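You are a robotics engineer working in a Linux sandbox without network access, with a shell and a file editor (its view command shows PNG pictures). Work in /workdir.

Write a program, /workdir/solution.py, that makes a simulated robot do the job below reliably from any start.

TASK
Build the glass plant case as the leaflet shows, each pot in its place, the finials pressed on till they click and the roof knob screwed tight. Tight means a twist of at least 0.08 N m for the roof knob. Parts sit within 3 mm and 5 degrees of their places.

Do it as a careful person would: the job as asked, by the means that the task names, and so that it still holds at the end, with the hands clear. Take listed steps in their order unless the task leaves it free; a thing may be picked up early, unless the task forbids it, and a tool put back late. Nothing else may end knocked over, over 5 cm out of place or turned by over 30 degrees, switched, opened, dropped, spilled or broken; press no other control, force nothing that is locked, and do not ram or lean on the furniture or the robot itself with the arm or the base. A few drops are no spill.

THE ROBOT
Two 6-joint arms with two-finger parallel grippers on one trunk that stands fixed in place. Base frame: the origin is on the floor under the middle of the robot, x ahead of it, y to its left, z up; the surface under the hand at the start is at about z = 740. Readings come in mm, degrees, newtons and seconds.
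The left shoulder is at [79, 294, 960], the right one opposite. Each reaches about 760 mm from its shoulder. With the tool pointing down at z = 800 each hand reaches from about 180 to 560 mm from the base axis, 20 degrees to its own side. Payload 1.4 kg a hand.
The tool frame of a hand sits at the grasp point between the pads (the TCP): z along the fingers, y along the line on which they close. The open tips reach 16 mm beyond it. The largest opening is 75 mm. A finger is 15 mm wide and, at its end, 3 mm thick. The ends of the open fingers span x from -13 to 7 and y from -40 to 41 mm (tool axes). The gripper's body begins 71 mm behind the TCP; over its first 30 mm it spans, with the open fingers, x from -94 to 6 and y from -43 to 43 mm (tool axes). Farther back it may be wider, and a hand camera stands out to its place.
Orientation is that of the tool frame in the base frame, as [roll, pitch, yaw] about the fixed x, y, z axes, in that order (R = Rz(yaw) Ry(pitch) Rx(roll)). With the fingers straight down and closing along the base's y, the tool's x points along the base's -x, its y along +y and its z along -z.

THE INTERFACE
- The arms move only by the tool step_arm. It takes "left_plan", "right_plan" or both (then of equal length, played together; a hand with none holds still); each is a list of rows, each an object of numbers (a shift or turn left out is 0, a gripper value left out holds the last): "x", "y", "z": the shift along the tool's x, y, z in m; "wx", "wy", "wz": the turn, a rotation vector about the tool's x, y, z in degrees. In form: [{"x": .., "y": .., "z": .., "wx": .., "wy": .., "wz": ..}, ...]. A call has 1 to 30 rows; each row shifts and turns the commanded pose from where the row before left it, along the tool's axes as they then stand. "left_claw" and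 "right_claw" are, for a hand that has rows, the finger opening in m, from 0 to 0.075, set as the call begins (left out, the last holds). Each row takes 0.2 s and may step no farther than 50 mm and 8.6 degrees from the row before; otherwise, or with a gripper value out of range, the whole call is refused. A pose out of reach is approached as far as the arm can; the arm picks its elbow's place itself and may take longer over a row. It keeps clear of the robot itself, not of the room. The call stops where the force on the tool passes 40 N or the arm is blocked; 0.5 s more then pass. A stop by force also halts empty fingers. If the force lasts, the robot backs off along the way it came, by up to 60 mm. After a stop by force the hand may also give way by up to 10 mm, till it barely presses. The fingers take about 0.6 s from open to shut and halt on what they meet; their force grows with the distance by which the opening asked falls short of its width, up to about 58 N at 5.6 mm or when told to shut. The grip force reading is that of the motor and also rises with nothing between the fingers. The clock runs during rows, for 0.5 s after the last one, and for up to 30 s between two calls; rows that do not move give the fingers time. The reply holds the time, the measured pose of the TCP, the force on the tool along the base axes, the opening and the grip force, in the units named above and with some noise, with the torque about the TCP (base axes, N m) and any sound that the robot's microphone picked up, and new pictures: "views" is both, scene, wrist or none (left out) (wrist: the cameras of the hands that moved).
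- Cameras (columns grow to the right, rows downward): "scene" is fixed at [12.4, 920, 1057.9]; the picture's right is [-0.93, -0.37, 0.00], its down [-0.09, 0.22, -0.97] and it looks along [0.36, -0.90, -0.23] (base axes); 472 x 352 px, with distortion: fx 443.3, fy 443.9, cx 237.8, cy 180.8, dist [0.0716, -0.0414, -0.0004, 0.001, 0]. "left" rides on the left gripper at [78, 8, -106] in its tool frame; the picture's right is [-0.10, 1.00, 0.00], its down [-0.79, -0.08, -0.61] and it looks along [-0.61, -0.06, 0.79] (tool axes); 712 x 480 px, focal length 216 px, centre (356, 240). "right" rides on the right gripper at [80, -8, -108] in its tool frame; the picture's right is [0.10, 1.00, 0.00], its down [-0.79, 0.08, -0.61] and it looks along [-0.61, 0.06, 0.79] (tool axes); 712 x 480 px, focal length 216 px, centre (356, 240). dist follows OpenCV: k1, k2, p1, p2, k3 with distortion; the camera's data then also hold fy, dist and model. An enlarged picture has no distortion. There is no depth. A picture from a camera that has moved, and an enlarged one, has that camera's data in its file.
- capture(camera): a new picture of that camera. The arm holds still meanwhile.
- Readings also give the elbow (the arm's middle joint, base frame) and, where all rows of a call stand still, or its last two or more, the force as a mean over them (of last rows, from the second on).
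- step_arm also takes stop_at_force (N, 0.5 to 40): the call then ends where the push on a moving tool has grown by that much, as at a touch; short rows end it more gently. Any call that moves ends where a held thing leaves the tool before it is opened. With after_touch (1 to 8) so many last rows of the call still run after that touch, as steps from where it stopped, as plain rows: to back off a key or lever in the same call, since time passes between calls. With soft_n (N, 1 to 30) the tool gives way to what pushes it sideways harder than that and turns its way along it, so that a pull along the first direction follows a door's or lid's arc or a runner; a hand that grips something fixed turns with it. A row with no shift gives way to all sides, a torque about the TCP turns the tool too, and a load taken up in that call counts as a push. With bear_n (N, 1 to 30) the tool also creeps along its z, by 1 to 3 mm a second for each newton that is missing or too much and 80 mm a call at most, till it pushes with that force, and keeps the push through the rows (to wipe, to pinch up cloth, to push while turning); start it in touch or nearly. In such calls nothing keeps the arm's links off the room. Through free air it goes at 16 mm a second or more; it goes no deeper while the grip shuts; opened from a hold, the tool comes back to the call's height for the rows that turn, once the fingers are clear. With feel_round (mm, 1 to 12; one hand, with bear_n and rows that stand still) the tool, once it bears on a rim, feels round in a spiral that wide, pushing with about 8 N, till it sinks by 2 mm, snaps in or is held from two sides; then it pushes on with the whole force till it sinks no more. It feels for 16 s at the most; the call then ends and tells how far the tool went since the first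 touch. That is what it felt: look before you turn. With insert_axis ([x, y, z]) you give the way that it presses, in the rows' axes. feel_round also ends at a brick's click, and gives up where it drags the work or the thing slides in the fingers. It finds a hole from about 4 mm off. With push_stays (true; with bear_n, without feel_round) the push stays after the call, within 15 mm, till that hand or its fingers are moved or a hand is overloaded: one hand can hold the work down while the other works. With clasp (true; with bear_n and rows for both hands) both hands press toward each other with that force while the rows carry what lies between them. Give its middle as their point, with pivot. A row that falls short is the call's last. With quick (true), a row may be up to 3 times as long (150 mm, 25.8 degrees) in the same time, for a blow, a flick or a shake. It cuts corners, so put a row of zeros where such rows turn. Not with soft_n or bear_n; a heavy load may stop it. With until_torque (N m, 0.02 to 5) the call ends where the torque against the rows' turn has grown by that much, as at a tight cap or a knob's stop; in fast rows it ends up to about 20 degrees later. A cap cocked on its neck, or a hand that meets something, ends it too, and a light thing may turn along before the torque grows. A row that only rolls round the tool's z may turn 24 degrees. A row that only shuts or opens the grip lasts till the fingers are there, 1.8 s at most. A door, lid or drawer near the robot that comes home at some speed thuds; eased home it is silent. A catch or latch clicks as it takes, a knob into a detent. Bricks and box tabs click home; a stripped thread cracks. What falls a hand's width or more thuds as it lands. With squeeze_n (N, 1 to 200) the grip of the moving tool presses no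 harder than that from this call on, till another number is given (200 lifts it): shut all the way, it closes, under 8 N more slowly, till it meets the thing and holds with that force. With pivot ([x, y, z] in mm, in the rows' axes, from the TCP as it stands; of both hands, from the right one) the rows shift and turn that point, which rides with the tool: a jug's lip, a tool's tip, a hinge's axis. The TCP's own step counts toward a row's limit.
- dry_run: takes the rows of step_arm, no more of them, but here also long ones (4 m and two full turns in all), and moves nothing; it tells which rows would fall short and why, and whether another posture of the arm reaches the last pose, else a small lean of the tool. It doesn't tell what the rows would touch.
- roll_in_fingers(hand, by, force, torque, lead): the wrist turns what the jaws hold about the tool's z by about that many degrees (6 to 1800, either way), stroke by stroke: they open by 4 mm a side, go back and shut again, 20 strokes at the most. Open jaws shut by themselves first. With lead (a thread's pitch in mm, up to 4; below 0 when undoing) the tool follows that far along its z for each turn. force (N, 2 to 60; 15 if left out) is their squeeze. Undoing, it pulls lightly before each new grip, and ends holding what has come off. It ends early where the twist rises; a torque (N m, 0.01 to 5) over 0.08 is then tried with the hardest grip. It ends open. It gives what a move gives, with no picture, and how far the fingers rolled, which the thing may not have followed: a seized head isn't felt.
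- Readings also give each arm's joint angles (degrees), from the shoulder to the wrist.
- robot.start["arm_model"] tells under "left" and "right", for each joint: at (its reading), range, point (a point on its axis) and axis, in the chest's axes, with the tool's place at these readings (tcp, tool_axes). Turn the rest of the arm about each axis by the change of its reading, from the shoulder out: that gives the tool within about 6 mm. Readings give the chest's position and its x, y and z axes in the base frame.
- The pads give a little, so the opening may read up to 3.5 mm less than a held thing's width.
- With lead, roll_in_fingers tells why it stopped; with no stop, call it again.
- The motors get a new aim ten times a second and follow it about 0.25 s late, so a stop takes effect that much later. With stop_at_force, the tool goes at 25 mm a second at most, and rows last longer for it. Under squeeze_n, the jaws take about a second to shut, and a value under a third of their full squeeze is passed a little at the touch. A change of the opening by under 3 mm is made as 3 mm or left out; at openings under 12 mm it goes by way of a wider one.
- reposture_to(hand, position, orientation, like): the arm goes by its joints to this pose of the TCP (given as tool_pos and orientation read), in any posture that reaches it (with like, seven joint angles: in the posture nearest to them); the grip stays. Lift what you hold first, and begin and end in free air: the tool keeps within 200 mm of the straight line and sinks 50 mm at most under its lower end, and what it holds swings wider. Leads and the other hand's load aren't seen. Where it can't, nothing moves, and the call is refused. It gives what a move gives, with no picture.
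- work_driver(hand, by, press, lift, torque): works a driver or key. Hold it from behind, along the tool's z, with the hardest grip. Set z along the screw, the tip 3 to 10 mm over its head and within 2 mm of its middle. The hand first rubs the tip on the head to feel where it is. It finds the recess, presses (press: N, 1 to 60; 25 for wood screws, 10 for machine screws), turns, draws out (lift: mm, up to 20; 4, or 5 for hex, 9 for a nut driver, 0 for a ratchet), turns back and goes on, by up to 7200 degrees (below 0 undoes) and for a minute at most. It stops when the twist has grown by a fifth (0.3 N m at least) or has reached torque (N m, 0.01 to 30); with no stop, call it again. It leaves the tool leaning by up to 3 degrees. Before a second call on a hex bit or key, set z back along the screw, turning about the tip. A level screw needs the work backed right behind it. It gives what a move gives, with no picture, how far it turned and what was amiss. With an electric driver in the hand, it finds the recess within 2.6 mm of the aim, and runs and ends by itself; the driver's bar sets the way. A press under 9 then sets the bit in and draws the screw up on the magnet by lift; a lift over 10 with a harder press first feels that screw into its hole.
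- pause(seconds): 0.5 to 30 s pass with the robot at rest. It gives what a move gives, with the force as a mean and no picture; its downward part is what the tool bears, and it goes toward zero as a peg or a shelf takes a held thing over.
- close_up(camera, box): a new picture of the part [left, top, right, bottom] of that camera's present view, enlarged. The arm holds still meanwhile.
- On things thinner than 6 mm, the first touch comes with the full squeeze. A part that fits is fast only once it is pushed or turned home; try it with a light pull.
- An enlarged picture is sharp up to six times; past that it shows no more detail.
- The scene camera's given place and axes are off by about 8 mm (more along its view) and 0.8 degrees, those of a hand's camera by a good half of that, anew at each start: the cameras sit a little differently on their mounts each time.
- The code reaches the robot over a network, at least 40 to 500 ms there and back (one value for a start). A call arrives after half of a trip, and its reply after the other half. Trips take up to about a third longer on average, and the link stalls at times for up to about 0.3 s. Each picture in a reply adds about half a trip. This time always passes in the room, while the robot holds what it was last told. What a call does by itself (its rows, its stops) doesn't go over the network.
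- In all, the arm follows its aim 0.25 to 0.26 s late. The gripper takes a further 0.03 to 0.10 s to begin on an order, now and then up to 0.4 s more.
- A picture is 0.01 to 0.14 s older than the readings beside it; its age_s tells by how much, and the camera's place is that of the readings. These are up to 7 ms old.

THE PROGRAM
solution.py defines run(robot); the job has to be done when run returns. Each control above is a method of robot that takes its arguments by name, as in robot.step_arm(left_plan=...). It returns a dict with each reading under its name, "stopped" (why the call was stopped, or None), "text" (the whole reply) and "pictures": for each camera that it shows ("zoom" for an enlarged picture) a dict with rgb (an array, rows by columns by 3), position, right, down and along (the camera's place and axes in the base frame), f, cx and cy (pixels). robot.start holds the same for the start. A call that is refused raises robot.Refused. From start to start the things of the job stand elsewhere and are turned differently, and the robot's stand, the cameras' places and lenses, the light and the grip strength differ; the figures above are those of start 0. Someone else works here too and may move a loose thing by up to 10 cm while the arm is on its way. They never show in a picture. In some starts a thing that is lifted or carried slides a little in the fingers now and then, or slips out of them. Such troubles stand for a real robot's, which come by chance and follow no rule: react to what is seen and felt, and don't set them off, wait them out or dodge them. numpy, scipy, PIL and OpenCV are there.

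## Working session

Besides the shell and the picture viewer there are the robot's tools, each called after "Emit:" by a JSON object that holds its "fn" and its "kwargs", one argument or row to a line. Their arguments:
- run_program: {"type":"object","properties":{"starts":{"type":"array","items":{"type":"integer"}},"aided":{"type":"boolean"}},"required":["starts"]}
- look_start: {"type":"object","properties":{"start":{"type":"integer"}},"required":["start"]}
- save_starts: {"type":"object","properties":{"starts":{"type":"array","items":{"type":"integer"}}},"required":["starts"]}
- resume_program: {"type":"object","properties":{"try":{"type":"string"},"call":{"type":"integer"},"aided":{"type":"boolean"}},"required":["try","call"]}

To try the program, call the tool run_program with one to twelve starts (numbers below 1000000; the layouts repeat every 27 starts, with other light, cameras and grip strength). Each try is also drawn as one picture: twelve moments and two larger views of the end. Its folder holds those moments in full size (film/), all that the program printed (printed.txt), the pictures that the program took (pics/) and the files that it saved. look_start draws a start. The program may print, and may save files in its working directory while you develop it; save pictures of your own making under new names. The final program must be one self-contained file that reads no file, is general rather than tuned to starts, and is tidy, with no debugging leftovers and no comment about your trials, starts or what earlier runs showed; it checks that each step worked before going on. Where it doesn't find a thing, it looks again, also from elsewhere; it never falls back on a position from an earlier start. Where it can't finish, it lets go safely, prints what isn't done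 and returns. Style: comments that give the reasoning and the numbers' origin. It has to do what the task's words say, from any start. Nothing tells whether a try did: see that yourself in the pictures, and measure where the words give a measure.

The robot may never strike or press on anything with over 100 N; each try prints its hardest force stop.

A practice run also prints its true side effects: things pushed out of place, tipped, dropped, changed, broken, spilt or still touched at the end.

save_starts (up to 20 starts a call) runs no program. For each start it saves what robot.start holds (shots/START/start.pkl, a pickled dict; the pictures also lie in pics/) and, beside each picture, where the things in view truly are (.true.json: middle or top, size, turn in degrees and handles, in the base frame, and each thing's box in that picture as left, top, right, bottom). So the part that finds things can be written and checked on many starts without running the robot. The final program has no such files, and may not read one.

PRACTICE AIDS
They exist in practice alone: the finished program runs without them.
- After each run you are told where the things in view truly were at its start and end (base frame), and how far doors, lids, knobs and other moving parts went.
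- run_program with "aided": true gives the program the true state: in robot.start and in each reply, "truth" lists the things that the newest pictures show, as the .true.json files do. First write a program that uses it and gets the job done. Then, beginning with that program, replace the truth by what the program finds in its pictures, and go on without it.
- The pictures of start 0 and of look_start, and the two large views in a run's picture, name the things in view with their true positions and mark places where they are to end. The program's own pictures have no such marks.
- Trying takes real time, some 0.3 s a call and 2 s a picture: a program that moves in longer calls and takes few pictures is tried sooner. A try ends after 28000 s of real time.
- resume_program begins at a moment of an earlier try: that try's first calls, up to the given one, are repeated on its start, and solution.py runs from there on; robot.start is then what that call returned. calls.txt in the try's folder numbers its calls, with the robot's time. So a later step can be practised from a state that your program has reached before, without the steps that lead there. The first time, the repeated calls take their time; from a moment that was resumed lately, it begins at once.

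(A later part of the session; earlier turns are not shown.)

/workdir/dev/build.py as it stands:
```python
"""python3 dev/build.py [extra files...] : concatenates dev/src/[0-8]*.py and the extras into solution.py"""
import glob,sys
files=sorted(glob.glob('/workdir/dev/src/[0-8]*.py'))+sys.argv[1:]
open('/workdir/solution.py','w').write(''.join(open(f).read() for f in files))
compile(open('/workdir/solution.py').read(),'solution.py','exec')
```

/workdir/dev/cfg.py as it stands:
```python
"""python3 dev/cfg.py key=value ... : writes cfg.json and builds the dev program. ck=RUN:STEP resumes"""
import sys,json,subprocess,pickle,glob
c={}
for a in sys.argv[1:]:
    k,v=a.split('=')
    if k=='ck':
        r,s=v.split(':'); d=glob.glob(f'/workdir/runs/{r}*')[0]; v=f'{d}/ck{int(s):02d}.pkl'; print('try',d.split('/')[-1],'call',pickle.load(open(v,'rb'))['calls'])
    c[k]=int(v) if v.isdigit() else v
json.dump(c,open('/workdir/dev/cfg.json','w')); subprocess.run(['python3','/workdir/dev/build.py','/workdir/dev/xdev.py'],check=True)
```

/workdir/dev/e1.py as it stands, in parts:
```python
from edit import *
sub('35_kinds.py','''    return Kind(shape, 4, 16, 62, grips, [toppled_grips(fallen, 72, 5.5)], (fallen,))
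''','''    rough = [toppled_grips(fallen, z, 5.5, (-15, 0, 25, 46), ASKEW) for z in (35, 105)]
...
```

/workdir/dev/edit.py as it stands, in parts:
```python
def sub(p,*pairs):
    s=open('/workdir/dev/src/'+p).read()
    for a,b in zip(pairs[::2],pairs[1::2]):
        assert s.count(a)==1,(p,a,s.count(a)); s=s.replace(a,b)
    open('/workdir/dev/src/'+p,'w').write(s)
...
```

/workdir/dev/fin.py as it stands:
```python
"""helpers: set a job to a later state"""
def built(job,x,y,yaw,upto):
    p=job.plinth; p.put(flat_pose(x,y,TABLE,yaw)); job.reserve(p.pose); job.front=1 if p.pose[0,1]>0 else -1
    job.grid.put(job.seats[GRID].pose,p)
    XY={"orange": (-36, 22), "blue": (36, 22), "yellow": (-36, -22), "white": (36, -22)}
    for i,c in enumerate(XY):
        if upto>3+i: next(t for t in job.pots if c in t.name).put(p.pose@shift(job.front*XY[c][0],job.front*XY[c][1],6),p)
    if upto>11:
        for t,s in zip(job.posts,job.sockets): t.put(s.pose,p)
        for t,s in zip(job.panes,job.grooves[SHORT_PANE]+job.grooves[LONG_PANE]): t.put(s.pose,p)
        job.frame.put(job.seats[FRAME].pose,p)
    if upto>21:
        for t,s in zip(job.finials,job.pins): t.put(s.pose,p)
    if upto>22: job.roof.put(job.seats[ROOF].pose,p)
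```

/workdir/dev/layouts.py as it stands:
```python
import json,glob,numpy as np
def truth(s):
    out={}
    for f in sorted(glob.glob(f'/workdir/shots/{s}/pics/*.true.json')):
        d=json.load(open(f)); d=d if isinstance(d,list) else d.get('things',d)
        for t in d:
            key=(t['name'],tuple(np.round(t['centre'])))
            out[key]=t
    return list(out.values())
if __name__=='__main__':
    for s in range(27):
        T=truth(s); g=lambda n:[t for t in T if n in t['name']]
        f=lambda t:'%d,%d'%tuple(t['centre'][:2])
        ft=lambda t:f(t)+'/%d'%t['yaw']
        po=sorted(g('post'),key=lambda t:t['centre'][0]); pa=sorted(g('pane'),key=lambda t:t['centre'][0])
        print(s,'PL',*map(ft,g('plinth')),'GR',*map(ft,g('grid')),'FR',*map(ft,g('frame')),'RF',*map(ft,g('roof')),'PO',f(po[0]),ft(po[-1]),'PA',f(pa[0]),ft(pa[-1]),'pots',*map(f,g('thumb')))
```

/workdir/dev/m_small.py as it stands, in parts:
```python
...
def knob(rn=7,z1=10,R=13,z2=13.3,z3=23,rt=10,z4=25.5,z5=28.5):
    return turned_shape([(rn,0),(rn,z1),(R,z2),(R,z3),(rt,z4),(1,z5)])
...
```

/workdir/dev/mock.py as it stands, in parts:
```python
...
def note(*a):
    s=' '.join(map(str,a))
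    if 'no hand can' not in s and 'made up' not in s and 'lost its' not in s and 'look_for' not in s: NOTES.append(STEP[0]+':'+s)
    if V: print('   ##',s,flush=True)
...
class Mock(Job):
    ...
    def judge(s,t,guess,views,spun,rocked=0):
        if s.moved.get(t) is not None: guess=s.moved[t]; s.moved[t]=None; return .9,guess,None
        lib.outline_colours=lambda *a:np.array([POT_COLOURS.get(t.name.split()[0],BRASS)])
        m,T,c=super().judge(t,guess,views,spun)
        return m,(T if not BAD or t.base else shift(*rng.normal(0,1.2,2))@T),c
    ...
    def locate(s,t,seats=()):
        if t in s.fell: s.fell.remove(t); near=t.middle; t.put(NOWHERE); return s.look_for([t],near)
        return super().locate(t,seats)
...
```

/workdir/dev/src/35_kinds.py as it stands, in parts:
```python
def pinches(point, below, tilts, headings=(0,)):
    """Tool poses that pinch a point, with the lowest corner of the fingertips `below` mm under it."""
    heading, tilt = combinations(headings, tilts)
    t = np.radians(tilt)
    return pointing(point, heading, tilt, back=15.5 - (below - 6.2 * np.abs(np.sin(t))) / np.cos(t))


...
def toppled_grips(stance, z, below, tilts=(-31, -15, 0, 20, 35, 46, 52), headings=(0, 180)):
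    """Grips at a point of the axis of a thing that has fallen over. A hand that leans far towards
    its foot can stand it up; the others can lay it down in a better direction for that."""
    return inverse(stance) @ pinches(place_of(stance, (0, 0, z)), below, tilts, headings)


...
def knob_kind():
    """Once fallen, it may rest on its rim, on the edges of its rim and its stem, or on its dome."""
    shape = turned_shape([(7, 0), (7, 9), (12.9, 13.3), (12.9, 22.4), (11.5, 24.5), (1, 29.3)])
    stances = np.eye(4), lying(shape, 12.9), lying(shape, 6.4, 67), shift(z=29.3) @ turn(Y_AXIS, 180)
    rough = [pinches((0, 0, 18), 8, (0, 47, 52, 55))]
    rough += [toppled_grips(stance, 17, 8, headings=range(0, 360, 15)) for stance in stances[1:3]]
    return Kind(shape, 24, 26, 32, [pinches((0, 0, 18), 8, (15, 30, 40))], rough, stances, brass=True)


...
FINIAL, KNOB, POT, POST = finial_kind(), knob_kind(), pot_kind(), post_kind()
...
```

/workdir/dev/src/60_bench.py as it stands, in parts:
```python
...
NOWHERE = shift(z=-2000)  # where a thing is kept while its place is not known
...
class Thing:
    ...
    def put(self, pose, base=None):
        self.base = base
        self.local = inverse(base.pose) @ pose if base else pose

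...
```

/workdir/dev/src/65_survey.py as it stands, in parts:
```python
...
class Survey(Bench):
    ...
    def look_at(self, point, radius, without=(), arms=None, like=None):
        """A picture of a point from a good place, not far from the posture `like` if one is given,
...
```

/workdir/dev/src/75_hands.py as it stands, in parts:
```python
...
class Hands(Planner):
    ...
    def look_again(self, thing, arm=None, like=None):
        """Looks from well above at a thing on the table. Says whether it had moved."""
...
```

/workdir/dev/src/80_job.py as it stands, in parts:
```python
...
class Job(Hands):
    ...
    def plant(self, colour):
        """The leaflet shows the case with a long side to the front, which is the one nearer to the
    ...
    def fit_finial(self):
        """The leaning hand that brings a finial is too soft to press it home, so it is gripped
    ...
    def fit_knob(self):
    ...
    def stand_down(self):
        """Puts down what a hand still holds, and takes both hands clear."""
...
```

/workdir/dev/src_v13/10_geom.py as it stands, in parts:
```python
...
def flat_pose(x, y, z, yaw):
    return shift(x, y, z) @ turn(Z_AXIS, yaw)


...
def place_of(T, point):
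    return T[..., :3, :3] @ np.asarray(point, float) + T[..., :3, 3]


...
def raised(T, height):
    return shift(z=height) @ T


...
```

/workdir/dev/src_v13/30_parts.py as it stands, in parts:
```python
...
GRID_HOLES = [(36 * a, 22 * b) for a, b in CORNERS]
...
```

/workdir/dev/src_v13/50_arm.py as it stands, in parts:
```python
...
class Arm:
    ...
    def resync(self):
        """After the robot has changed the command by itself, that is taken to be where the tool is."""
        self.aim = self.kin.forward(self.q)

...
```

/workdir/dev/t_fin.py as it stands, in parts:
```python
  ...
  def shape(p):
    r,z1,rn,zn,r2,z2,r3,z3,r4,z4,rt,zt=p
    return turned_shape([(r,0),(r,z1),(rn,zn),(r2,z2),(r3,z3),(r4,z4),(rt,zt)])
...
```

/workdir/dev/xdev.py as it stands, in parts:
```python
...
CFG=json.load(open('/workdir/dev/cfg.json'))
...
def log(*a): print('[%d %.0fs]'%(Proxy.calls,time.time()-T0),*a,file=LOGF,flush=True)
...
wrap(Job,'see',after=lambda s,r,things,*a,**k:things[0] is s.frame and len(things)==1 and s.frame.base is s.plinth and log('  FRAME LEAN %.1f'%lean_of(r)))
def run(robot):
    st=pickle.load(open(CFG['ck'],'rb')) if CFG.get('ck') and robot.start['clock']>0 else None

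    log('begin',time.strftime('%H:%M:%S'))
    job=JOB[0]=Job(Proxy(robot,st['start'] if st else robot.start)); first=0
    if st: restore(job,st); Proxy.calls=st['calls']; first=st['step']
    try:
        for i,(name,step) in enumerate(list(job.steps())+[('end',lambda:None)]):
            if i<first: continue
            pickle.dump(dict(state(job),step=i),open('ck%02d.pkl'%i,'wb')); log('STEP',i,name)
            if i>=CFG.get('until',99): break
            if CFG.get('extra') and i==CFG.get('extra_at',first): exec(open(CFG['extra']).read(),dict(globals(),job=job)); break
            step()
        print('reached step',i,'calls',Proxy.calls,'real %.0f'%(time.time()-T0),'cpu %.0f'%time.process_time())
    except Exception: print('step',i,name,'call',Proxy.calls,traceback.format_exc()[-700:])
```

```bash
cd /workdir/dev && cat > e_.py <<'E'
from edit import *
sub('35_kinds.py','''    rough = [pinches((0, 0, 18), 8, (0, 47, 52, 55))]
''','''    rough = [pinches((0, 0, 18), 8, (0, 47, 52, 55)), toppled_grips(stances[3], 18, 8, headings=(0,))]
''')
E
python3 e_.py; sed -n '1,125p' src/50_arm.py; python3 m_rnd.py knob n=9 2>&1 | cut -c1-260 | tail -3; grep -n "" ../runs/073_start180/calls.txt | sed -n '640,665p' | cut -d: -f2 | tr '\n' ';'; ls ../runs/073_start180/pics/*.png | sort -V | xargs -n1 basename | cut -c1-3 | tail -24 | tr '\n' ' '; grep -c close_up ../runs/073_start180/calls.txt; grep close_up ../runs/073_start180/calls.txt | tail -24 | cut -d' ' -f1 | tr '\n' ' '
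```

```text
# ---------------------------------------------------------------------------------------------
# Moving and looking with one arm
# ---------------------------------------------------------------------------------------------

class Trouble(Exception):
    """A step did not work out."""


def camera_pose(picture):
    T = shift(*picture["position"])
    axes = np.array([picture["right"], picture["down"], picture["along"]]).T
    T[:3, :3] = Rotation.from_matrix(axes).as_matrix()
    return T


class Arm:
    """Poses given to and by this class are true poses; joint angles are readings."""

    def __init__(self, robot, hand):
        self.robot, self.hand = robot, hand
        self.side = 1 if hand == "left" else -1
        self.kin = Kinematics(robot.start["arm_model"][hand], np.array(robot.start["chest position"]))
        self.held_width = 0.0  # what the fingers read when they closed on their load
        self.clicked = False
        self.note(robot.start)
        mount = inverse(self.kin.forward(self.q)) @ camera_pose(robot.start["pictures"][hand])
        self.model = ArmModel(self.kin, mount)
        self.aim = self.kin.forward(self.q)  # the commanded pose, in the readings' terms
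        self.sag = np.zeros(3)  # how far off its command the tool last came to rest in free air
        self.parked = False

    def note(self, reply):
        read = shift(*reply[self.hand + "_tool_pos"])
        read[:3, :3] = Rotation.from_euler("xyz", reply[self.hand + "_orientation"], degrees=True).as_matrix()
        self.q = self.kin.joints_for(read)
        self.width = reply[self.hand + "_width"]
        self.force = np.array(reply[self.hand + "_ft_force"])
        self.twist = reply[self.hand + "_ft_torque"][2]
        self.clicked |= any(sound in reply["text"] for sound in ("snap", "click"))
        self.reply = reply

    def resync(self):
        """After the robot has changed the command by itself, that is taken to be where the tool is."""
        self.aim = self.kin.forward(self.q)

    @property
    def slipped(self):
        return self.width < max(self.held_width - 5, self.held_width / 2)

    @property
    def pose(self):
        return self.model.true_pose(self.q)

    def joints_for(self, T):
        return self.model.joints_for(T)

    def play(self, rows, opening=None, **options):
        """Sends rows of (shift in mm, turn in degrees). Says whether the robot stopped them."""
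        keys = ("x", "y", "z", "wx", "wy", "wz")
        plan = [dict(zip(keys, map(float, np.multiply(row, [1e-3] * 3 + [1] * 3)))) for row in rows]
        if opening is not None:
            options[self.hand + "_claw"] = float(np.clip(opening, 0, 75)) / 1000
        for first in range(0, len(plan), 30):
            try:
                self.note(self.robot.step_arm(**{self.hand + "_plan": plan[first:first + 30]}, **options))
            except self.robot.Refused as refusal:
                self.resync()
                raise Trouble("a move of the %s arm was refused (%s)" % (self.hand, refusal)) from refusal
            if self.reply["stopped"] or "out of reach" in self.reply["text"]:  # either ends the call
                self.resync()
                break
        else:
            self.aim = functools.reduce(np.matmul, from_vector(rows), self.aim)
        if self.slipped:
            raise Trouble("the %s hand lost its load" % self.hand)
        return bool(self.reply["stopped"])

    def follow(self, postures, stride=40.0, wait=0, **options):
        """Passes through these postures, at up to `stride` mm a row, easing in and out, after
        `wait` rows at rest."""
        corners = np.vstack([self.kin.joints_for(self.aim), postures])
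        fine = np.vstack([np.linspace(a, b, 12, endpoint=False) for a, b in zip(corners, corners[1:])]
                         + [corners[-1:]])
        poses = self.kin.forward(fine)
        distance, angle = gap(poses[:-1], poses[1:])
        way = np.r_[0, np.cumsum(np.maximum(distance, 5.5 * angle))] / stride
        count = int(np.ceil(way[-1] + 1.0)) if way[-1] > 0.3 else 1
        speeds = np.minimum(np.minimum(np.arange(count), np.arange(count)[::-1]) / 2 + 0.5, 1)
        marks = np.r_[0, np.cumsum(speeds)] / speeds.sum() * way[-1]
        poses = self.kin.forward(np.transpose([np.interp(marks, way, joint) for joint in fine.T]))
        rows = np.pad(to_vector(inverse(poses[:-1]) @ poses[1:]), ((wait, 1), (0, 0)))
        return self.play(rows, **options)

    @property
    def aimed(self):
        """Where the tool would be if nothing held it back."""
        return self.model.true_pose(self.kin.joints_for(self.aim))

    @property
    def lag(self):
        """How far the tool is held above its command."""
        return self.pose[2, 3] - self.aimed[2, 3]

    def slide(self, *goals, stride=25.0, **options):
        """Moves the command straight to each goal in turn."""
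        poses = [between(A, B, np.linspace(0, 1, 2 + int(gap(A, B)[0] / 12))[1:])
                 for A, B in zip((self.aimed, *goals), goals)]
        return self.follow(self.joints_for(np.concatenate(poses)), stride, **options)

    def nudge(self, goal, point, share, down=0.0):
        """Changes the command by a share of what the tool lacks to the goal, turning about a point
        of the tool frame, and takes it `down` besides."""
        here = shift(*place_of(self.pose, point))
        miss = to_vector(inverse(here) @ goal @ inverse(self.pose) @ here)
        return self.slide(raised(here @ from_vector(share * miss) @ inverse(here) @ self.aimed, -down), stride=12)

    def settle(self, goal, points=((0, 0, 0),), within=0.6):
        """Brings some points of the tool frame to where they are at the goal. The joints stick and
        then slip by about a millimetre, so each correction takes only part of the miss."""
        free = self.force
        for _ in range(5):
            if norm((apply(goal, points) - apply(self.pose, points)) * [1, 1, 0.5], axis=1).max() < within:
                break
171 st3 [646. 180.] OK ['kno', 'kno', 'kno', 'kno'] [] cpu 26 
180 st3 [221.  72.] FAIL no hand can carry the knob @[221.  72.] HERE 47 in reach, 0 free; l g167 sl33:-23 orange pot l g9 sl46:-24 roof r g9 sl38:-26 finial [] [] cpu 3 
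187 st3 [220. 201.] OK ['kno', 'kno', 'kno', 'kno'] [] cpu 23 
640 1133.3 s step_arm;641 1134.8 s step_arm;642 1136.2 s step_arm;643 1137.7 s step_arm;644 1138.9 s step_arm;645 1141.7 s step_arm;646 1142.0 s close_up;647 1148.7 s step_arm;648 1149.0 s close_up;649 1154.2 s step_arm;650 1154.6 s close_up;651 1156.4 s step_arm;652 1157.7 s step_arm;653 1159.5 s step_arm;654 1161.7 s step_arm;655 1164.0 s step_arm;656 1166.3 s step_arm;657 1166.6 s close_up;658 1178.0 s step_arm;659 1178.4 s close_up;660 1183.2 s step_arm;661 1183.5 s close_up;662 1193.0 s step_arm;663 1193.3 s close_up;664 1202.7 s step_arm;665 1208.6 s step_arm;681 687 688 689 690 700 703 705 712 714 716 718 721 725 728 730 732 735 737 739 741 743 747 750 182
627 633 634 635 636 646 648 650 657 659 661 663 666 669 672 674 676 679 681 683 685 687 690 693 
```

```bash
cd /workdir/dev && python3 - <<'E'
s=open('xdev.py').read()
s=s.replace("""def run(robot):
    st=""","""def run(robot):
    globals()['NOW']=robot.start
    if CFG.get('multi'): CFG['ck']='/workdir/runs/074_start%d/ck01.pkl'%(171 if robot.start['clock']<500 else 187 if robot.start['clock']<1000 else 180)
    st=""")
open('xdev.py','w').write(s)
E
cat > /tmp/x.py <<'E'
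exec(open('/workdir/dev/fin.py').read())
for a in job.arms:
    a.note(NOW); a.resync(); a.parked=False
c=NOW['clock']
try:
  if c<500:
    built(job,412,9,88,4); pot=next(p for p in job.pots if 'blue' in p.name)
    seat=job.beds[GRID_HOLES.index((job.front*36,job.front*22))]; pot.put(raised(seat.pose,-100))
    job.locate(pot,[seat]); job.plant('blue')
  elif c<1000:
    built(job,387,150,-90,20); f=job.finials[3]; P=f.pose
    for t in job.finials: t.put(NOWHERE)
    m=[]
    for s in job.pins:
        v=job.look_at(place_of(s.pose,FINIAL.shape.middle),46); m.append(job.judge(f,s.pose,[v],2)[0])
    log('pins',m)
    for t,i in zip(job.finials,np.argsort(m)[1:]): t.put(job.pins[i].pose,job.plinth)
    f.put(P); job.look_again(f); job.fit_finial()
  else:
    built(job,378,73,-2,23); job.knob.put(flat_pose(420,20,600,0)); job.locate(job.knob,[job.seats[KNOB]]); job.fit_knob()
finally: job.stand_down()
E
cd /workdir && python3 dev/cfg.py multi=1 extra=/tmp/x.py
```

```text
(no output)
```

Emit:
{"fn": "resume_program", "kwargs": {
  "try": "073_start171",
  "call": 145
}}

```text
start 171: the program ran to its end; ended at 411 s after 63 calls; force stops 0; side effects: none; picture: runs/075_start171/film.png
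truly, at the start (base frame, mm): case plinth middle [511.0, 55.0, 752.0], turned 102.0 degrees; pot grid middle [400.0, 341.0, 758.0], turned 89.0 degrees; orange thumb pot middle [340.0, 114.0, 773.0], turned -12.0 degrees; blue thumb pot middle [559.0, 530.0, 773.0], turned -114.0 degrees; yellow thumb pot middle [374.0, 491.0, 773.0], turned 93.0 degrees; white thumb pot middle [695.0, 307.0, 773.0], turned 9.0 degrees; corner post middle [505.0, -331.0, 819.0], turned -86.0 degrees; corner post middle [551.0, -328.0, 819.0], turned -86.0 degrees; corner post middle [597.0, -324.0, 819.0], turned -86.0 degrees; corner post middle [642.0, -320.0, 819.0], turned -86.0 degrees; short pane middle [505.0, 274.0, 799.0], turned -77.0 degrees; short pane middle [540.0, 282.0, 799.0], turned -77.0 degrees; long pane middle [575.0, 290.0, 799.0], turned -77.0 degrees; long pane middle [610.0, 299.0, 799.0], turned -77.0 degrees; top frame middle [495.0, -184.0, 745.0], turned -9.0 degrees; glazed roof middle [680.0, -30.0, 775.0], turned 101.0 degrees
truly, at the end (base frame, mm): case plinth middle [412.0, 9.0, 752.0], turned 88.0 degrees; pot grid middle [413.0, 9.0, 764.0], turned 88.0 degrees; orange thumb pot middle [435.0, 45.0, 779.0], turned 58.0 degrees; blue thumb pot middle [432.0, -27.0, 779.0], turned 136.0 degrees; yellow thumb pot middle [374.0, 491.0, 773.0], turned 93.0 degrees; white thumb pot middle [695.0, 307.0, 773.0], turned 9.0 degrees; corner post middle [505.0, -331.0, 819.0], turned -86.0 degrees; corner post middle [551.0, -328.0, 819.0], turned -86.0 degrees; corner post middle [597.0, -324.0, 819.0], turned -86.0 degrees; corner post middle [642.0, -320.0, 819.0], turned -86.0 degrees; short pane middle [505.0, 274.0, 799.0], turned -77.0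 degrees; short pane middle [540.0, 282.0, 799.0], turned -77.0 degrees; long pane middle [575.0, 290.0, 799.0], turned -77.0 degrees; long pane middle [610.0, 299.0, 799.0], turned -77.0 degrees; top frame middle [495.0, -184.0, 745.0], turned -9.0 degrees; glazed roof middle [680.0, -30.0, 775.0], turned 101.0 degrees
The blue pot needs another try: the right hand lost its load.
reached step 1 calls 124 real 213 cpu 11
```

Emit:
{"fn": "resume_program", "kwargs": {
  "try": "073_start187",
  "call": 578
}}

```text
start 187: the program ran to its end; ended at 1136 s after 126 calls; force stops 0; side effects: none; picture: runs/076_start187/film.png
truly, at the start (base frame, mm): case plinth middle [387.0, 150.0, 752.0], turned -90.0 degrees; pot grid middle [300.0, 430.0, 758.0], turned -115.0 degrees; orange thumb pot middle [267.0, 109.0, 773.0], turned -118.0 degrees; blue thumb pot middle [349.0, 574.0, 773.0], turned -23.0 degrees; yellow thumb pot middle [465.0, 584.0, 773.0], turned -79.0 degrees; white thumb pot middle [553.0, 163.0, 773.0], turned -126.0 degrees; corner post middle [396.0, -203.0, 819.0], turned -91.0 degrees; corner post middle [442.0, -204.0, 819.0], turned -91.0 degrees; corner post middle [488.0, -204.0, 819.0], turned -91.0 degrees; corner post middle [534.0, -204.0, 819.0], turned -91.0 degrees; short pane middle [443.0, 391.0, 799.0], turned -89.0 degrees; short pane middle [479.0, 392.0, 799.0], turned -89.0 degrees; long pane middle [515.0, 392.0, 799.0], turned -89.0 degrees; long pane middle [551.0, 393.0, 799.0], turned -89.0 degrees; top frame middle [314.0, -75.0, 745.0], turned -1.0 degrees; glazed roof middle [514.0, -57.0, 775.0], turned 122.0 degrees
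truly, at the end (base frame, mm): case plinth middle [387.0, 150.0, 752.0], turned -90.0 degrees; pot grid middle [388.0, 150.0, 764.0], turned -90.0 degrees; orange thumb pot middle [409.0, 187.0, 779.0], turned 39.0 degrees; blue thumb pot middle [410.0, 114.0, 779.0], turned -124.0 degrees; yellow thumb pot middle [367.0, 185.0, 779.0], turned -149.0 degrees; white thumb pot middle [366.0, 114.0, 779.0], turned 16.0 degrees; corner post middle [442.0, 230.0, 821.0], turned 0.0 degrees; corner post middle [332.0, 230.0, 821.0], turned 0.0 degrees; corner post middle [442.0, 70.0, 821.0], turned -90.0 degrees; corner post middle [332.0, 70.0, 821.0], turned 0.0 degrees; short pane middle [388.0, 230.0, 818.0], turned 180.0 degrees; short pane middle [388.0, 70.0, 818.0], turned -180.0 degrees; long pane middle [332.0, 149.0, 818.0], turned 90.0 degrees; long pane middle [443.0, 149.0, 818.0], turned 90.0 degrees; top frame middle [387.0, 150.0, 879.0], turned -90.0 degrees; glazed roof middle [301.0, -145.0, 775.0], turned -101.0 degrees
The roof needs another try: the right hand lost its load.
reached step 1 calls 192 real 734 cpu 13
```

Emit:
{"fn": "resume_program", "kwargs": {
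  "try": "073_start180",
  "call": 655
}}

```text
start 180: the program ran to its end; ended at 1432 s after 101 calls; force stops 0; side effects: none; picture: runs/077_start180/film.png
truly, at the start (base frame, mm): case plinth middle [450.0, 93.0, 752.0], turned -1.0 degrees; pot grid middle [309.0, 262.0, 758.0], turned -172.0 degrees; orange thumb pot middle [295.0, 124.0, 773.0], turned 101.0 degrees; blue thumb pot middle [292.0, 365.0, 773.0], turned -22.0 degrees; yellow thumb pot middle [355.0, 475.0, 773.0], turned 75.0 degrees; white thumb pot middle [527.0, 491.0, 773.0], turned -156.0 degrees; corner post middle [322.0, -319.0, 819.0], turned -97.0 degrees; corner post middle [368.0, -325.0, 819.0], turned -97.0 degrees; corner post middle [414.0, -330.0, 819.0], turned -97.0 degrees; corner post middle [459.0, -336.0, 819.0], turned -97.0 degrees; short pane middle [433.0, 301.0, 799.0], turned -95.0 degrees; short pane middle [469.0, 298.0, 799.0], turned -95.0 degrees; long pane middle [505.0, 294.0, 799.0], turned -95.0 degrees; long pane middle [541.0, 291.0, 799.0], turned -95.0 degrees; top frame middle [324.0, -104.0, 745.0], turned -98.0 degrees; glazed roof middle [485.0, -154.0, 775.0], turned -79.0 degrees
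truly, at the end (base frame, mm): case plinth middle [378.0, 73.0, 752.0], turned -2.0 degrees; pot grid middle [379.0, 73.0, 764.0], turned 178.0 degrees; orange thumb pot middle [342.0, 96.0, 779.0], turned -149.0 degrees; blue thumb pot middle [415.0, 93.0, 779.0], turned 85.0 degrees; yellow thumb pot middle [342.0, 52.0, 779.0], turned -19.0 degrees; white thumb pot middle [413.0, 49.0, 779.0], turned -137.0 degrees; corner post middle [460.0, 125.0, 821.0], turned -2.0 degrees; corner post middle [456.0, 15.0, 821.0], turned -92.0 degrees; corner post middle [300.0, 131.0, 821.0], turned -2.0 degrees; corner post middle [296.0, 21.0, 821.0], turned -2.0 degrees; short pane middle [298.0, 76.0, 818.0], turned 87.0 degrees; short pane middle [458.0, 69.0, 818.0], turned 87.0 degrees; long pane middle [379.0, 128.0, 818.0], turned 178.0 degrees; long pane middle [375.0, 18.0, 818.0], turned 178.0 degrees; top frame middle [378.0, 73.0, 879.0], turned 177.0 degrees; glazed roof middle [377.0, 73.0, 912.0], turned 177.0 degrees
The knob holds a twist of 0.22 N m.
reached step 1 calls 162 real 1011 cpu 28
```

```bash
cd /workdir && cp -r dev/src dev/src_v14 && python3 dev/build.py && awk 'length>120' solution.py | head; wc solution.py; ls runs/076_start187 runs/077_start180
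```

```text
  2738  17914 143379 solution.py
runs/076_start187:
calls.txt
ck01.pkl
f001.jpg
f002.jpg
f003.jpg
f004.jpg
f005.jpg
f006.jpg
f007.jpg
f008.jpg
f009.jpg
f010.jpg
f011.jpg
f012.jpg
f013.jpg
f014.jpg
f015.jpg
f016.jpg
f017.jpg
f018.jpg
f019.jpg
f020.jpg
f021.jpg
f022.jpg
f023.jpg
film
film.png
pics
printed.txt
solution.py
tr0118.pkl
trace.txt

runs/077_start180:
calls.txt
ck01.pkl
f001.jpg
f002.jpg
f003.jpg
f004.jpg
f005.jpg
f006.jpg
f007.jpg
f008.jpg
f009.jpg
f010.jpg
f011.jpg
f012.jpg
f013.jpg
f014.jpg
f015.jpg
film
film.png
pics
printed.txt
solution.py
trace.txt
```

View /workdir/runs/076_start187/film.png

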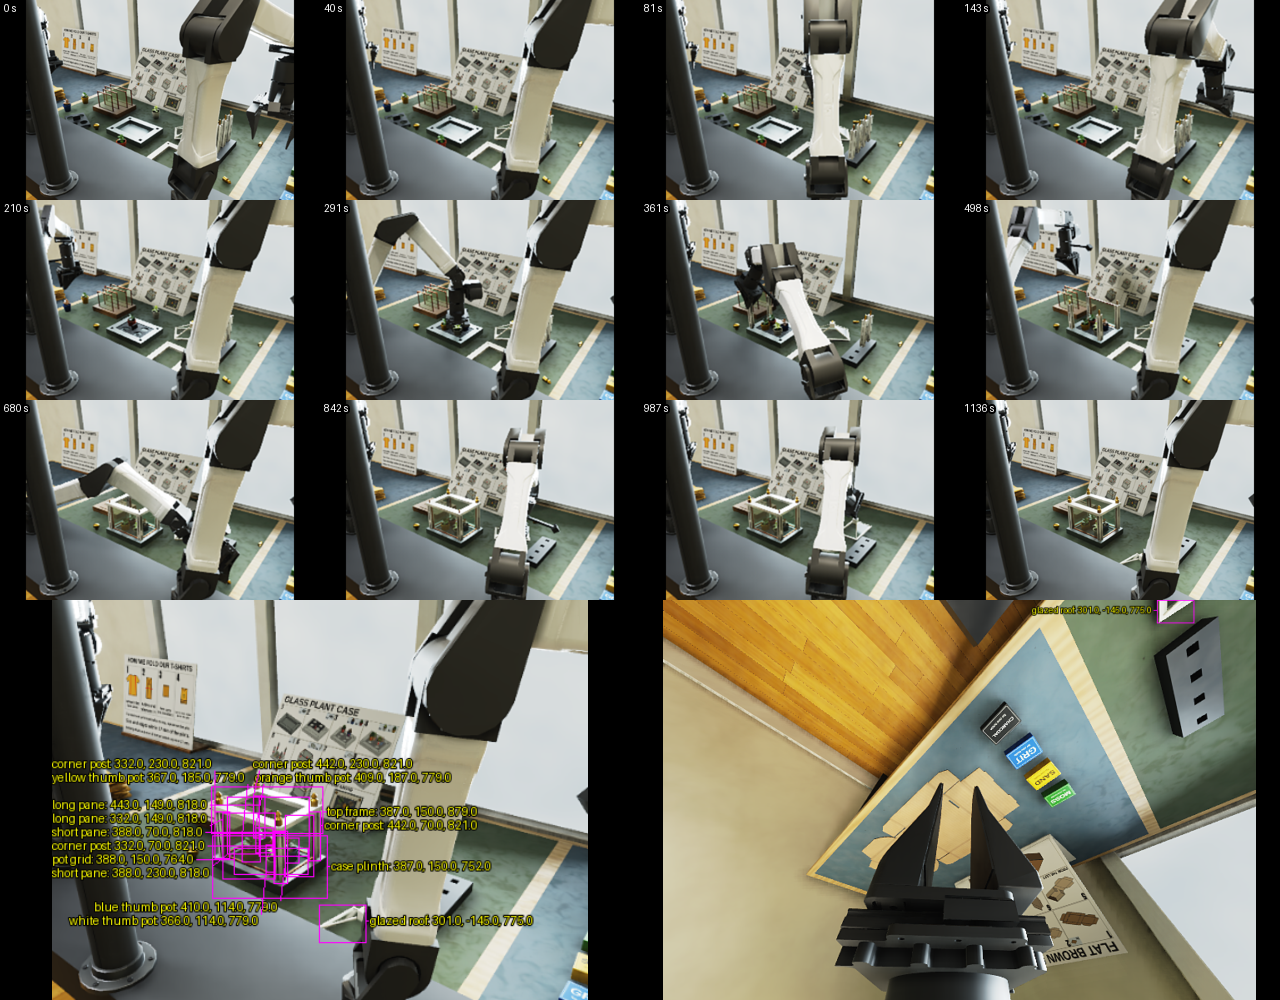

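```bash
cd /workdir/dev && cat allmock.sh && (time timeout 200 python3 mock.py 4 2 > /tmp/m1.txt 2>&1 &  timeout 200 python3 mock.py 12 7 > /tmp/m2.txt 2>&1; wait); tail -n 4 /tmp/m1.txt /tmp/m2.txt; cd ..; python3 dev/build.py; python3 -m pyflakes solution.py 2>/dev/null | head; grep -n "open(\|pickle\|import " solution.py
```

```text
#!/bin/bash
# allmock.sh [options]: all 27 layouts on both CPUs
cd /workdir/dev
python3 mock.py "$@" $(seq 0 2 26) > /tmp/ma.txt 2>&1 &
python3 mock.py "$@" $(seq 1 2 25) > /tmp/mb.txt 2>&1; wait; cat /tmp/ma.txt /tmp/mb.txt
==> /tmp/m1.txt <==
4 OK | sim 1288 pics 159 cpu 61 site [360. 108.] 177 rack 0 drags plin fram pane pane | kno2 pot5 gri1 roo3 fra2 fin7 pos4 pan4
2 OK | sim 1134 pics 144 cpu 37 site [441. 203.] 90 rack 0 drags pane pane | fra2 gri1 pot4 kno2 pos5 pan4 fin6 roo1
      12:drag hits plinth ; 15:drag hits plinth

==> /tmp/m2.txt <==
12 OK | sim 1150 pics 142 cpu 36 site [420.  84.] 109 rack 0 drags plin pane pane | gri1 pot4 kno2 pos4 pan4 fra1 fin6 roo2
7 OK | sim 1133 pics 141 cpu 48 site [380.  36.] -170 rack 0 drags plin pane pane | kno2 gri1 pot4 pos4 pan4 fra1 fin7 roo1
3:import contextlib
4:import copy
5:import functools
6:import itertools
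8:import cv2
9:import numpy as np
10:from numpy.linalg import norm
11:from scipy.optimize import least_squares
12:from scipy.sparse.csgraph import dijkstra
13:from scipy.spatial.transform import Rotation
real	1m38.928s
user	1m37.282s
sys	0m0.549s
```

```bash
grep -A1 "^2 OK" /tmp/all1.txt; cd /workdir; md5sum solution.py; cp solution.py dev/clean_v14.py
```

```text
2 OK | sim 1148 pics 144 cpu 34 site [441. 203.] 90 rack 0 drags pane pane | fra2 gri1 pot4 kno2 pos5 pan4 fin6 roo1
      12:drag hits plinth ; 12:<panB l25 3 ; 13:<panB l19 4 ; 14:<panB l23 4 ; 14:>panB l23 4 ; 15:drag hits plinth ; 15:>panB l23 4
6f91c0c8fa13b04d2cb7b9abff8ab964  solution.py
```

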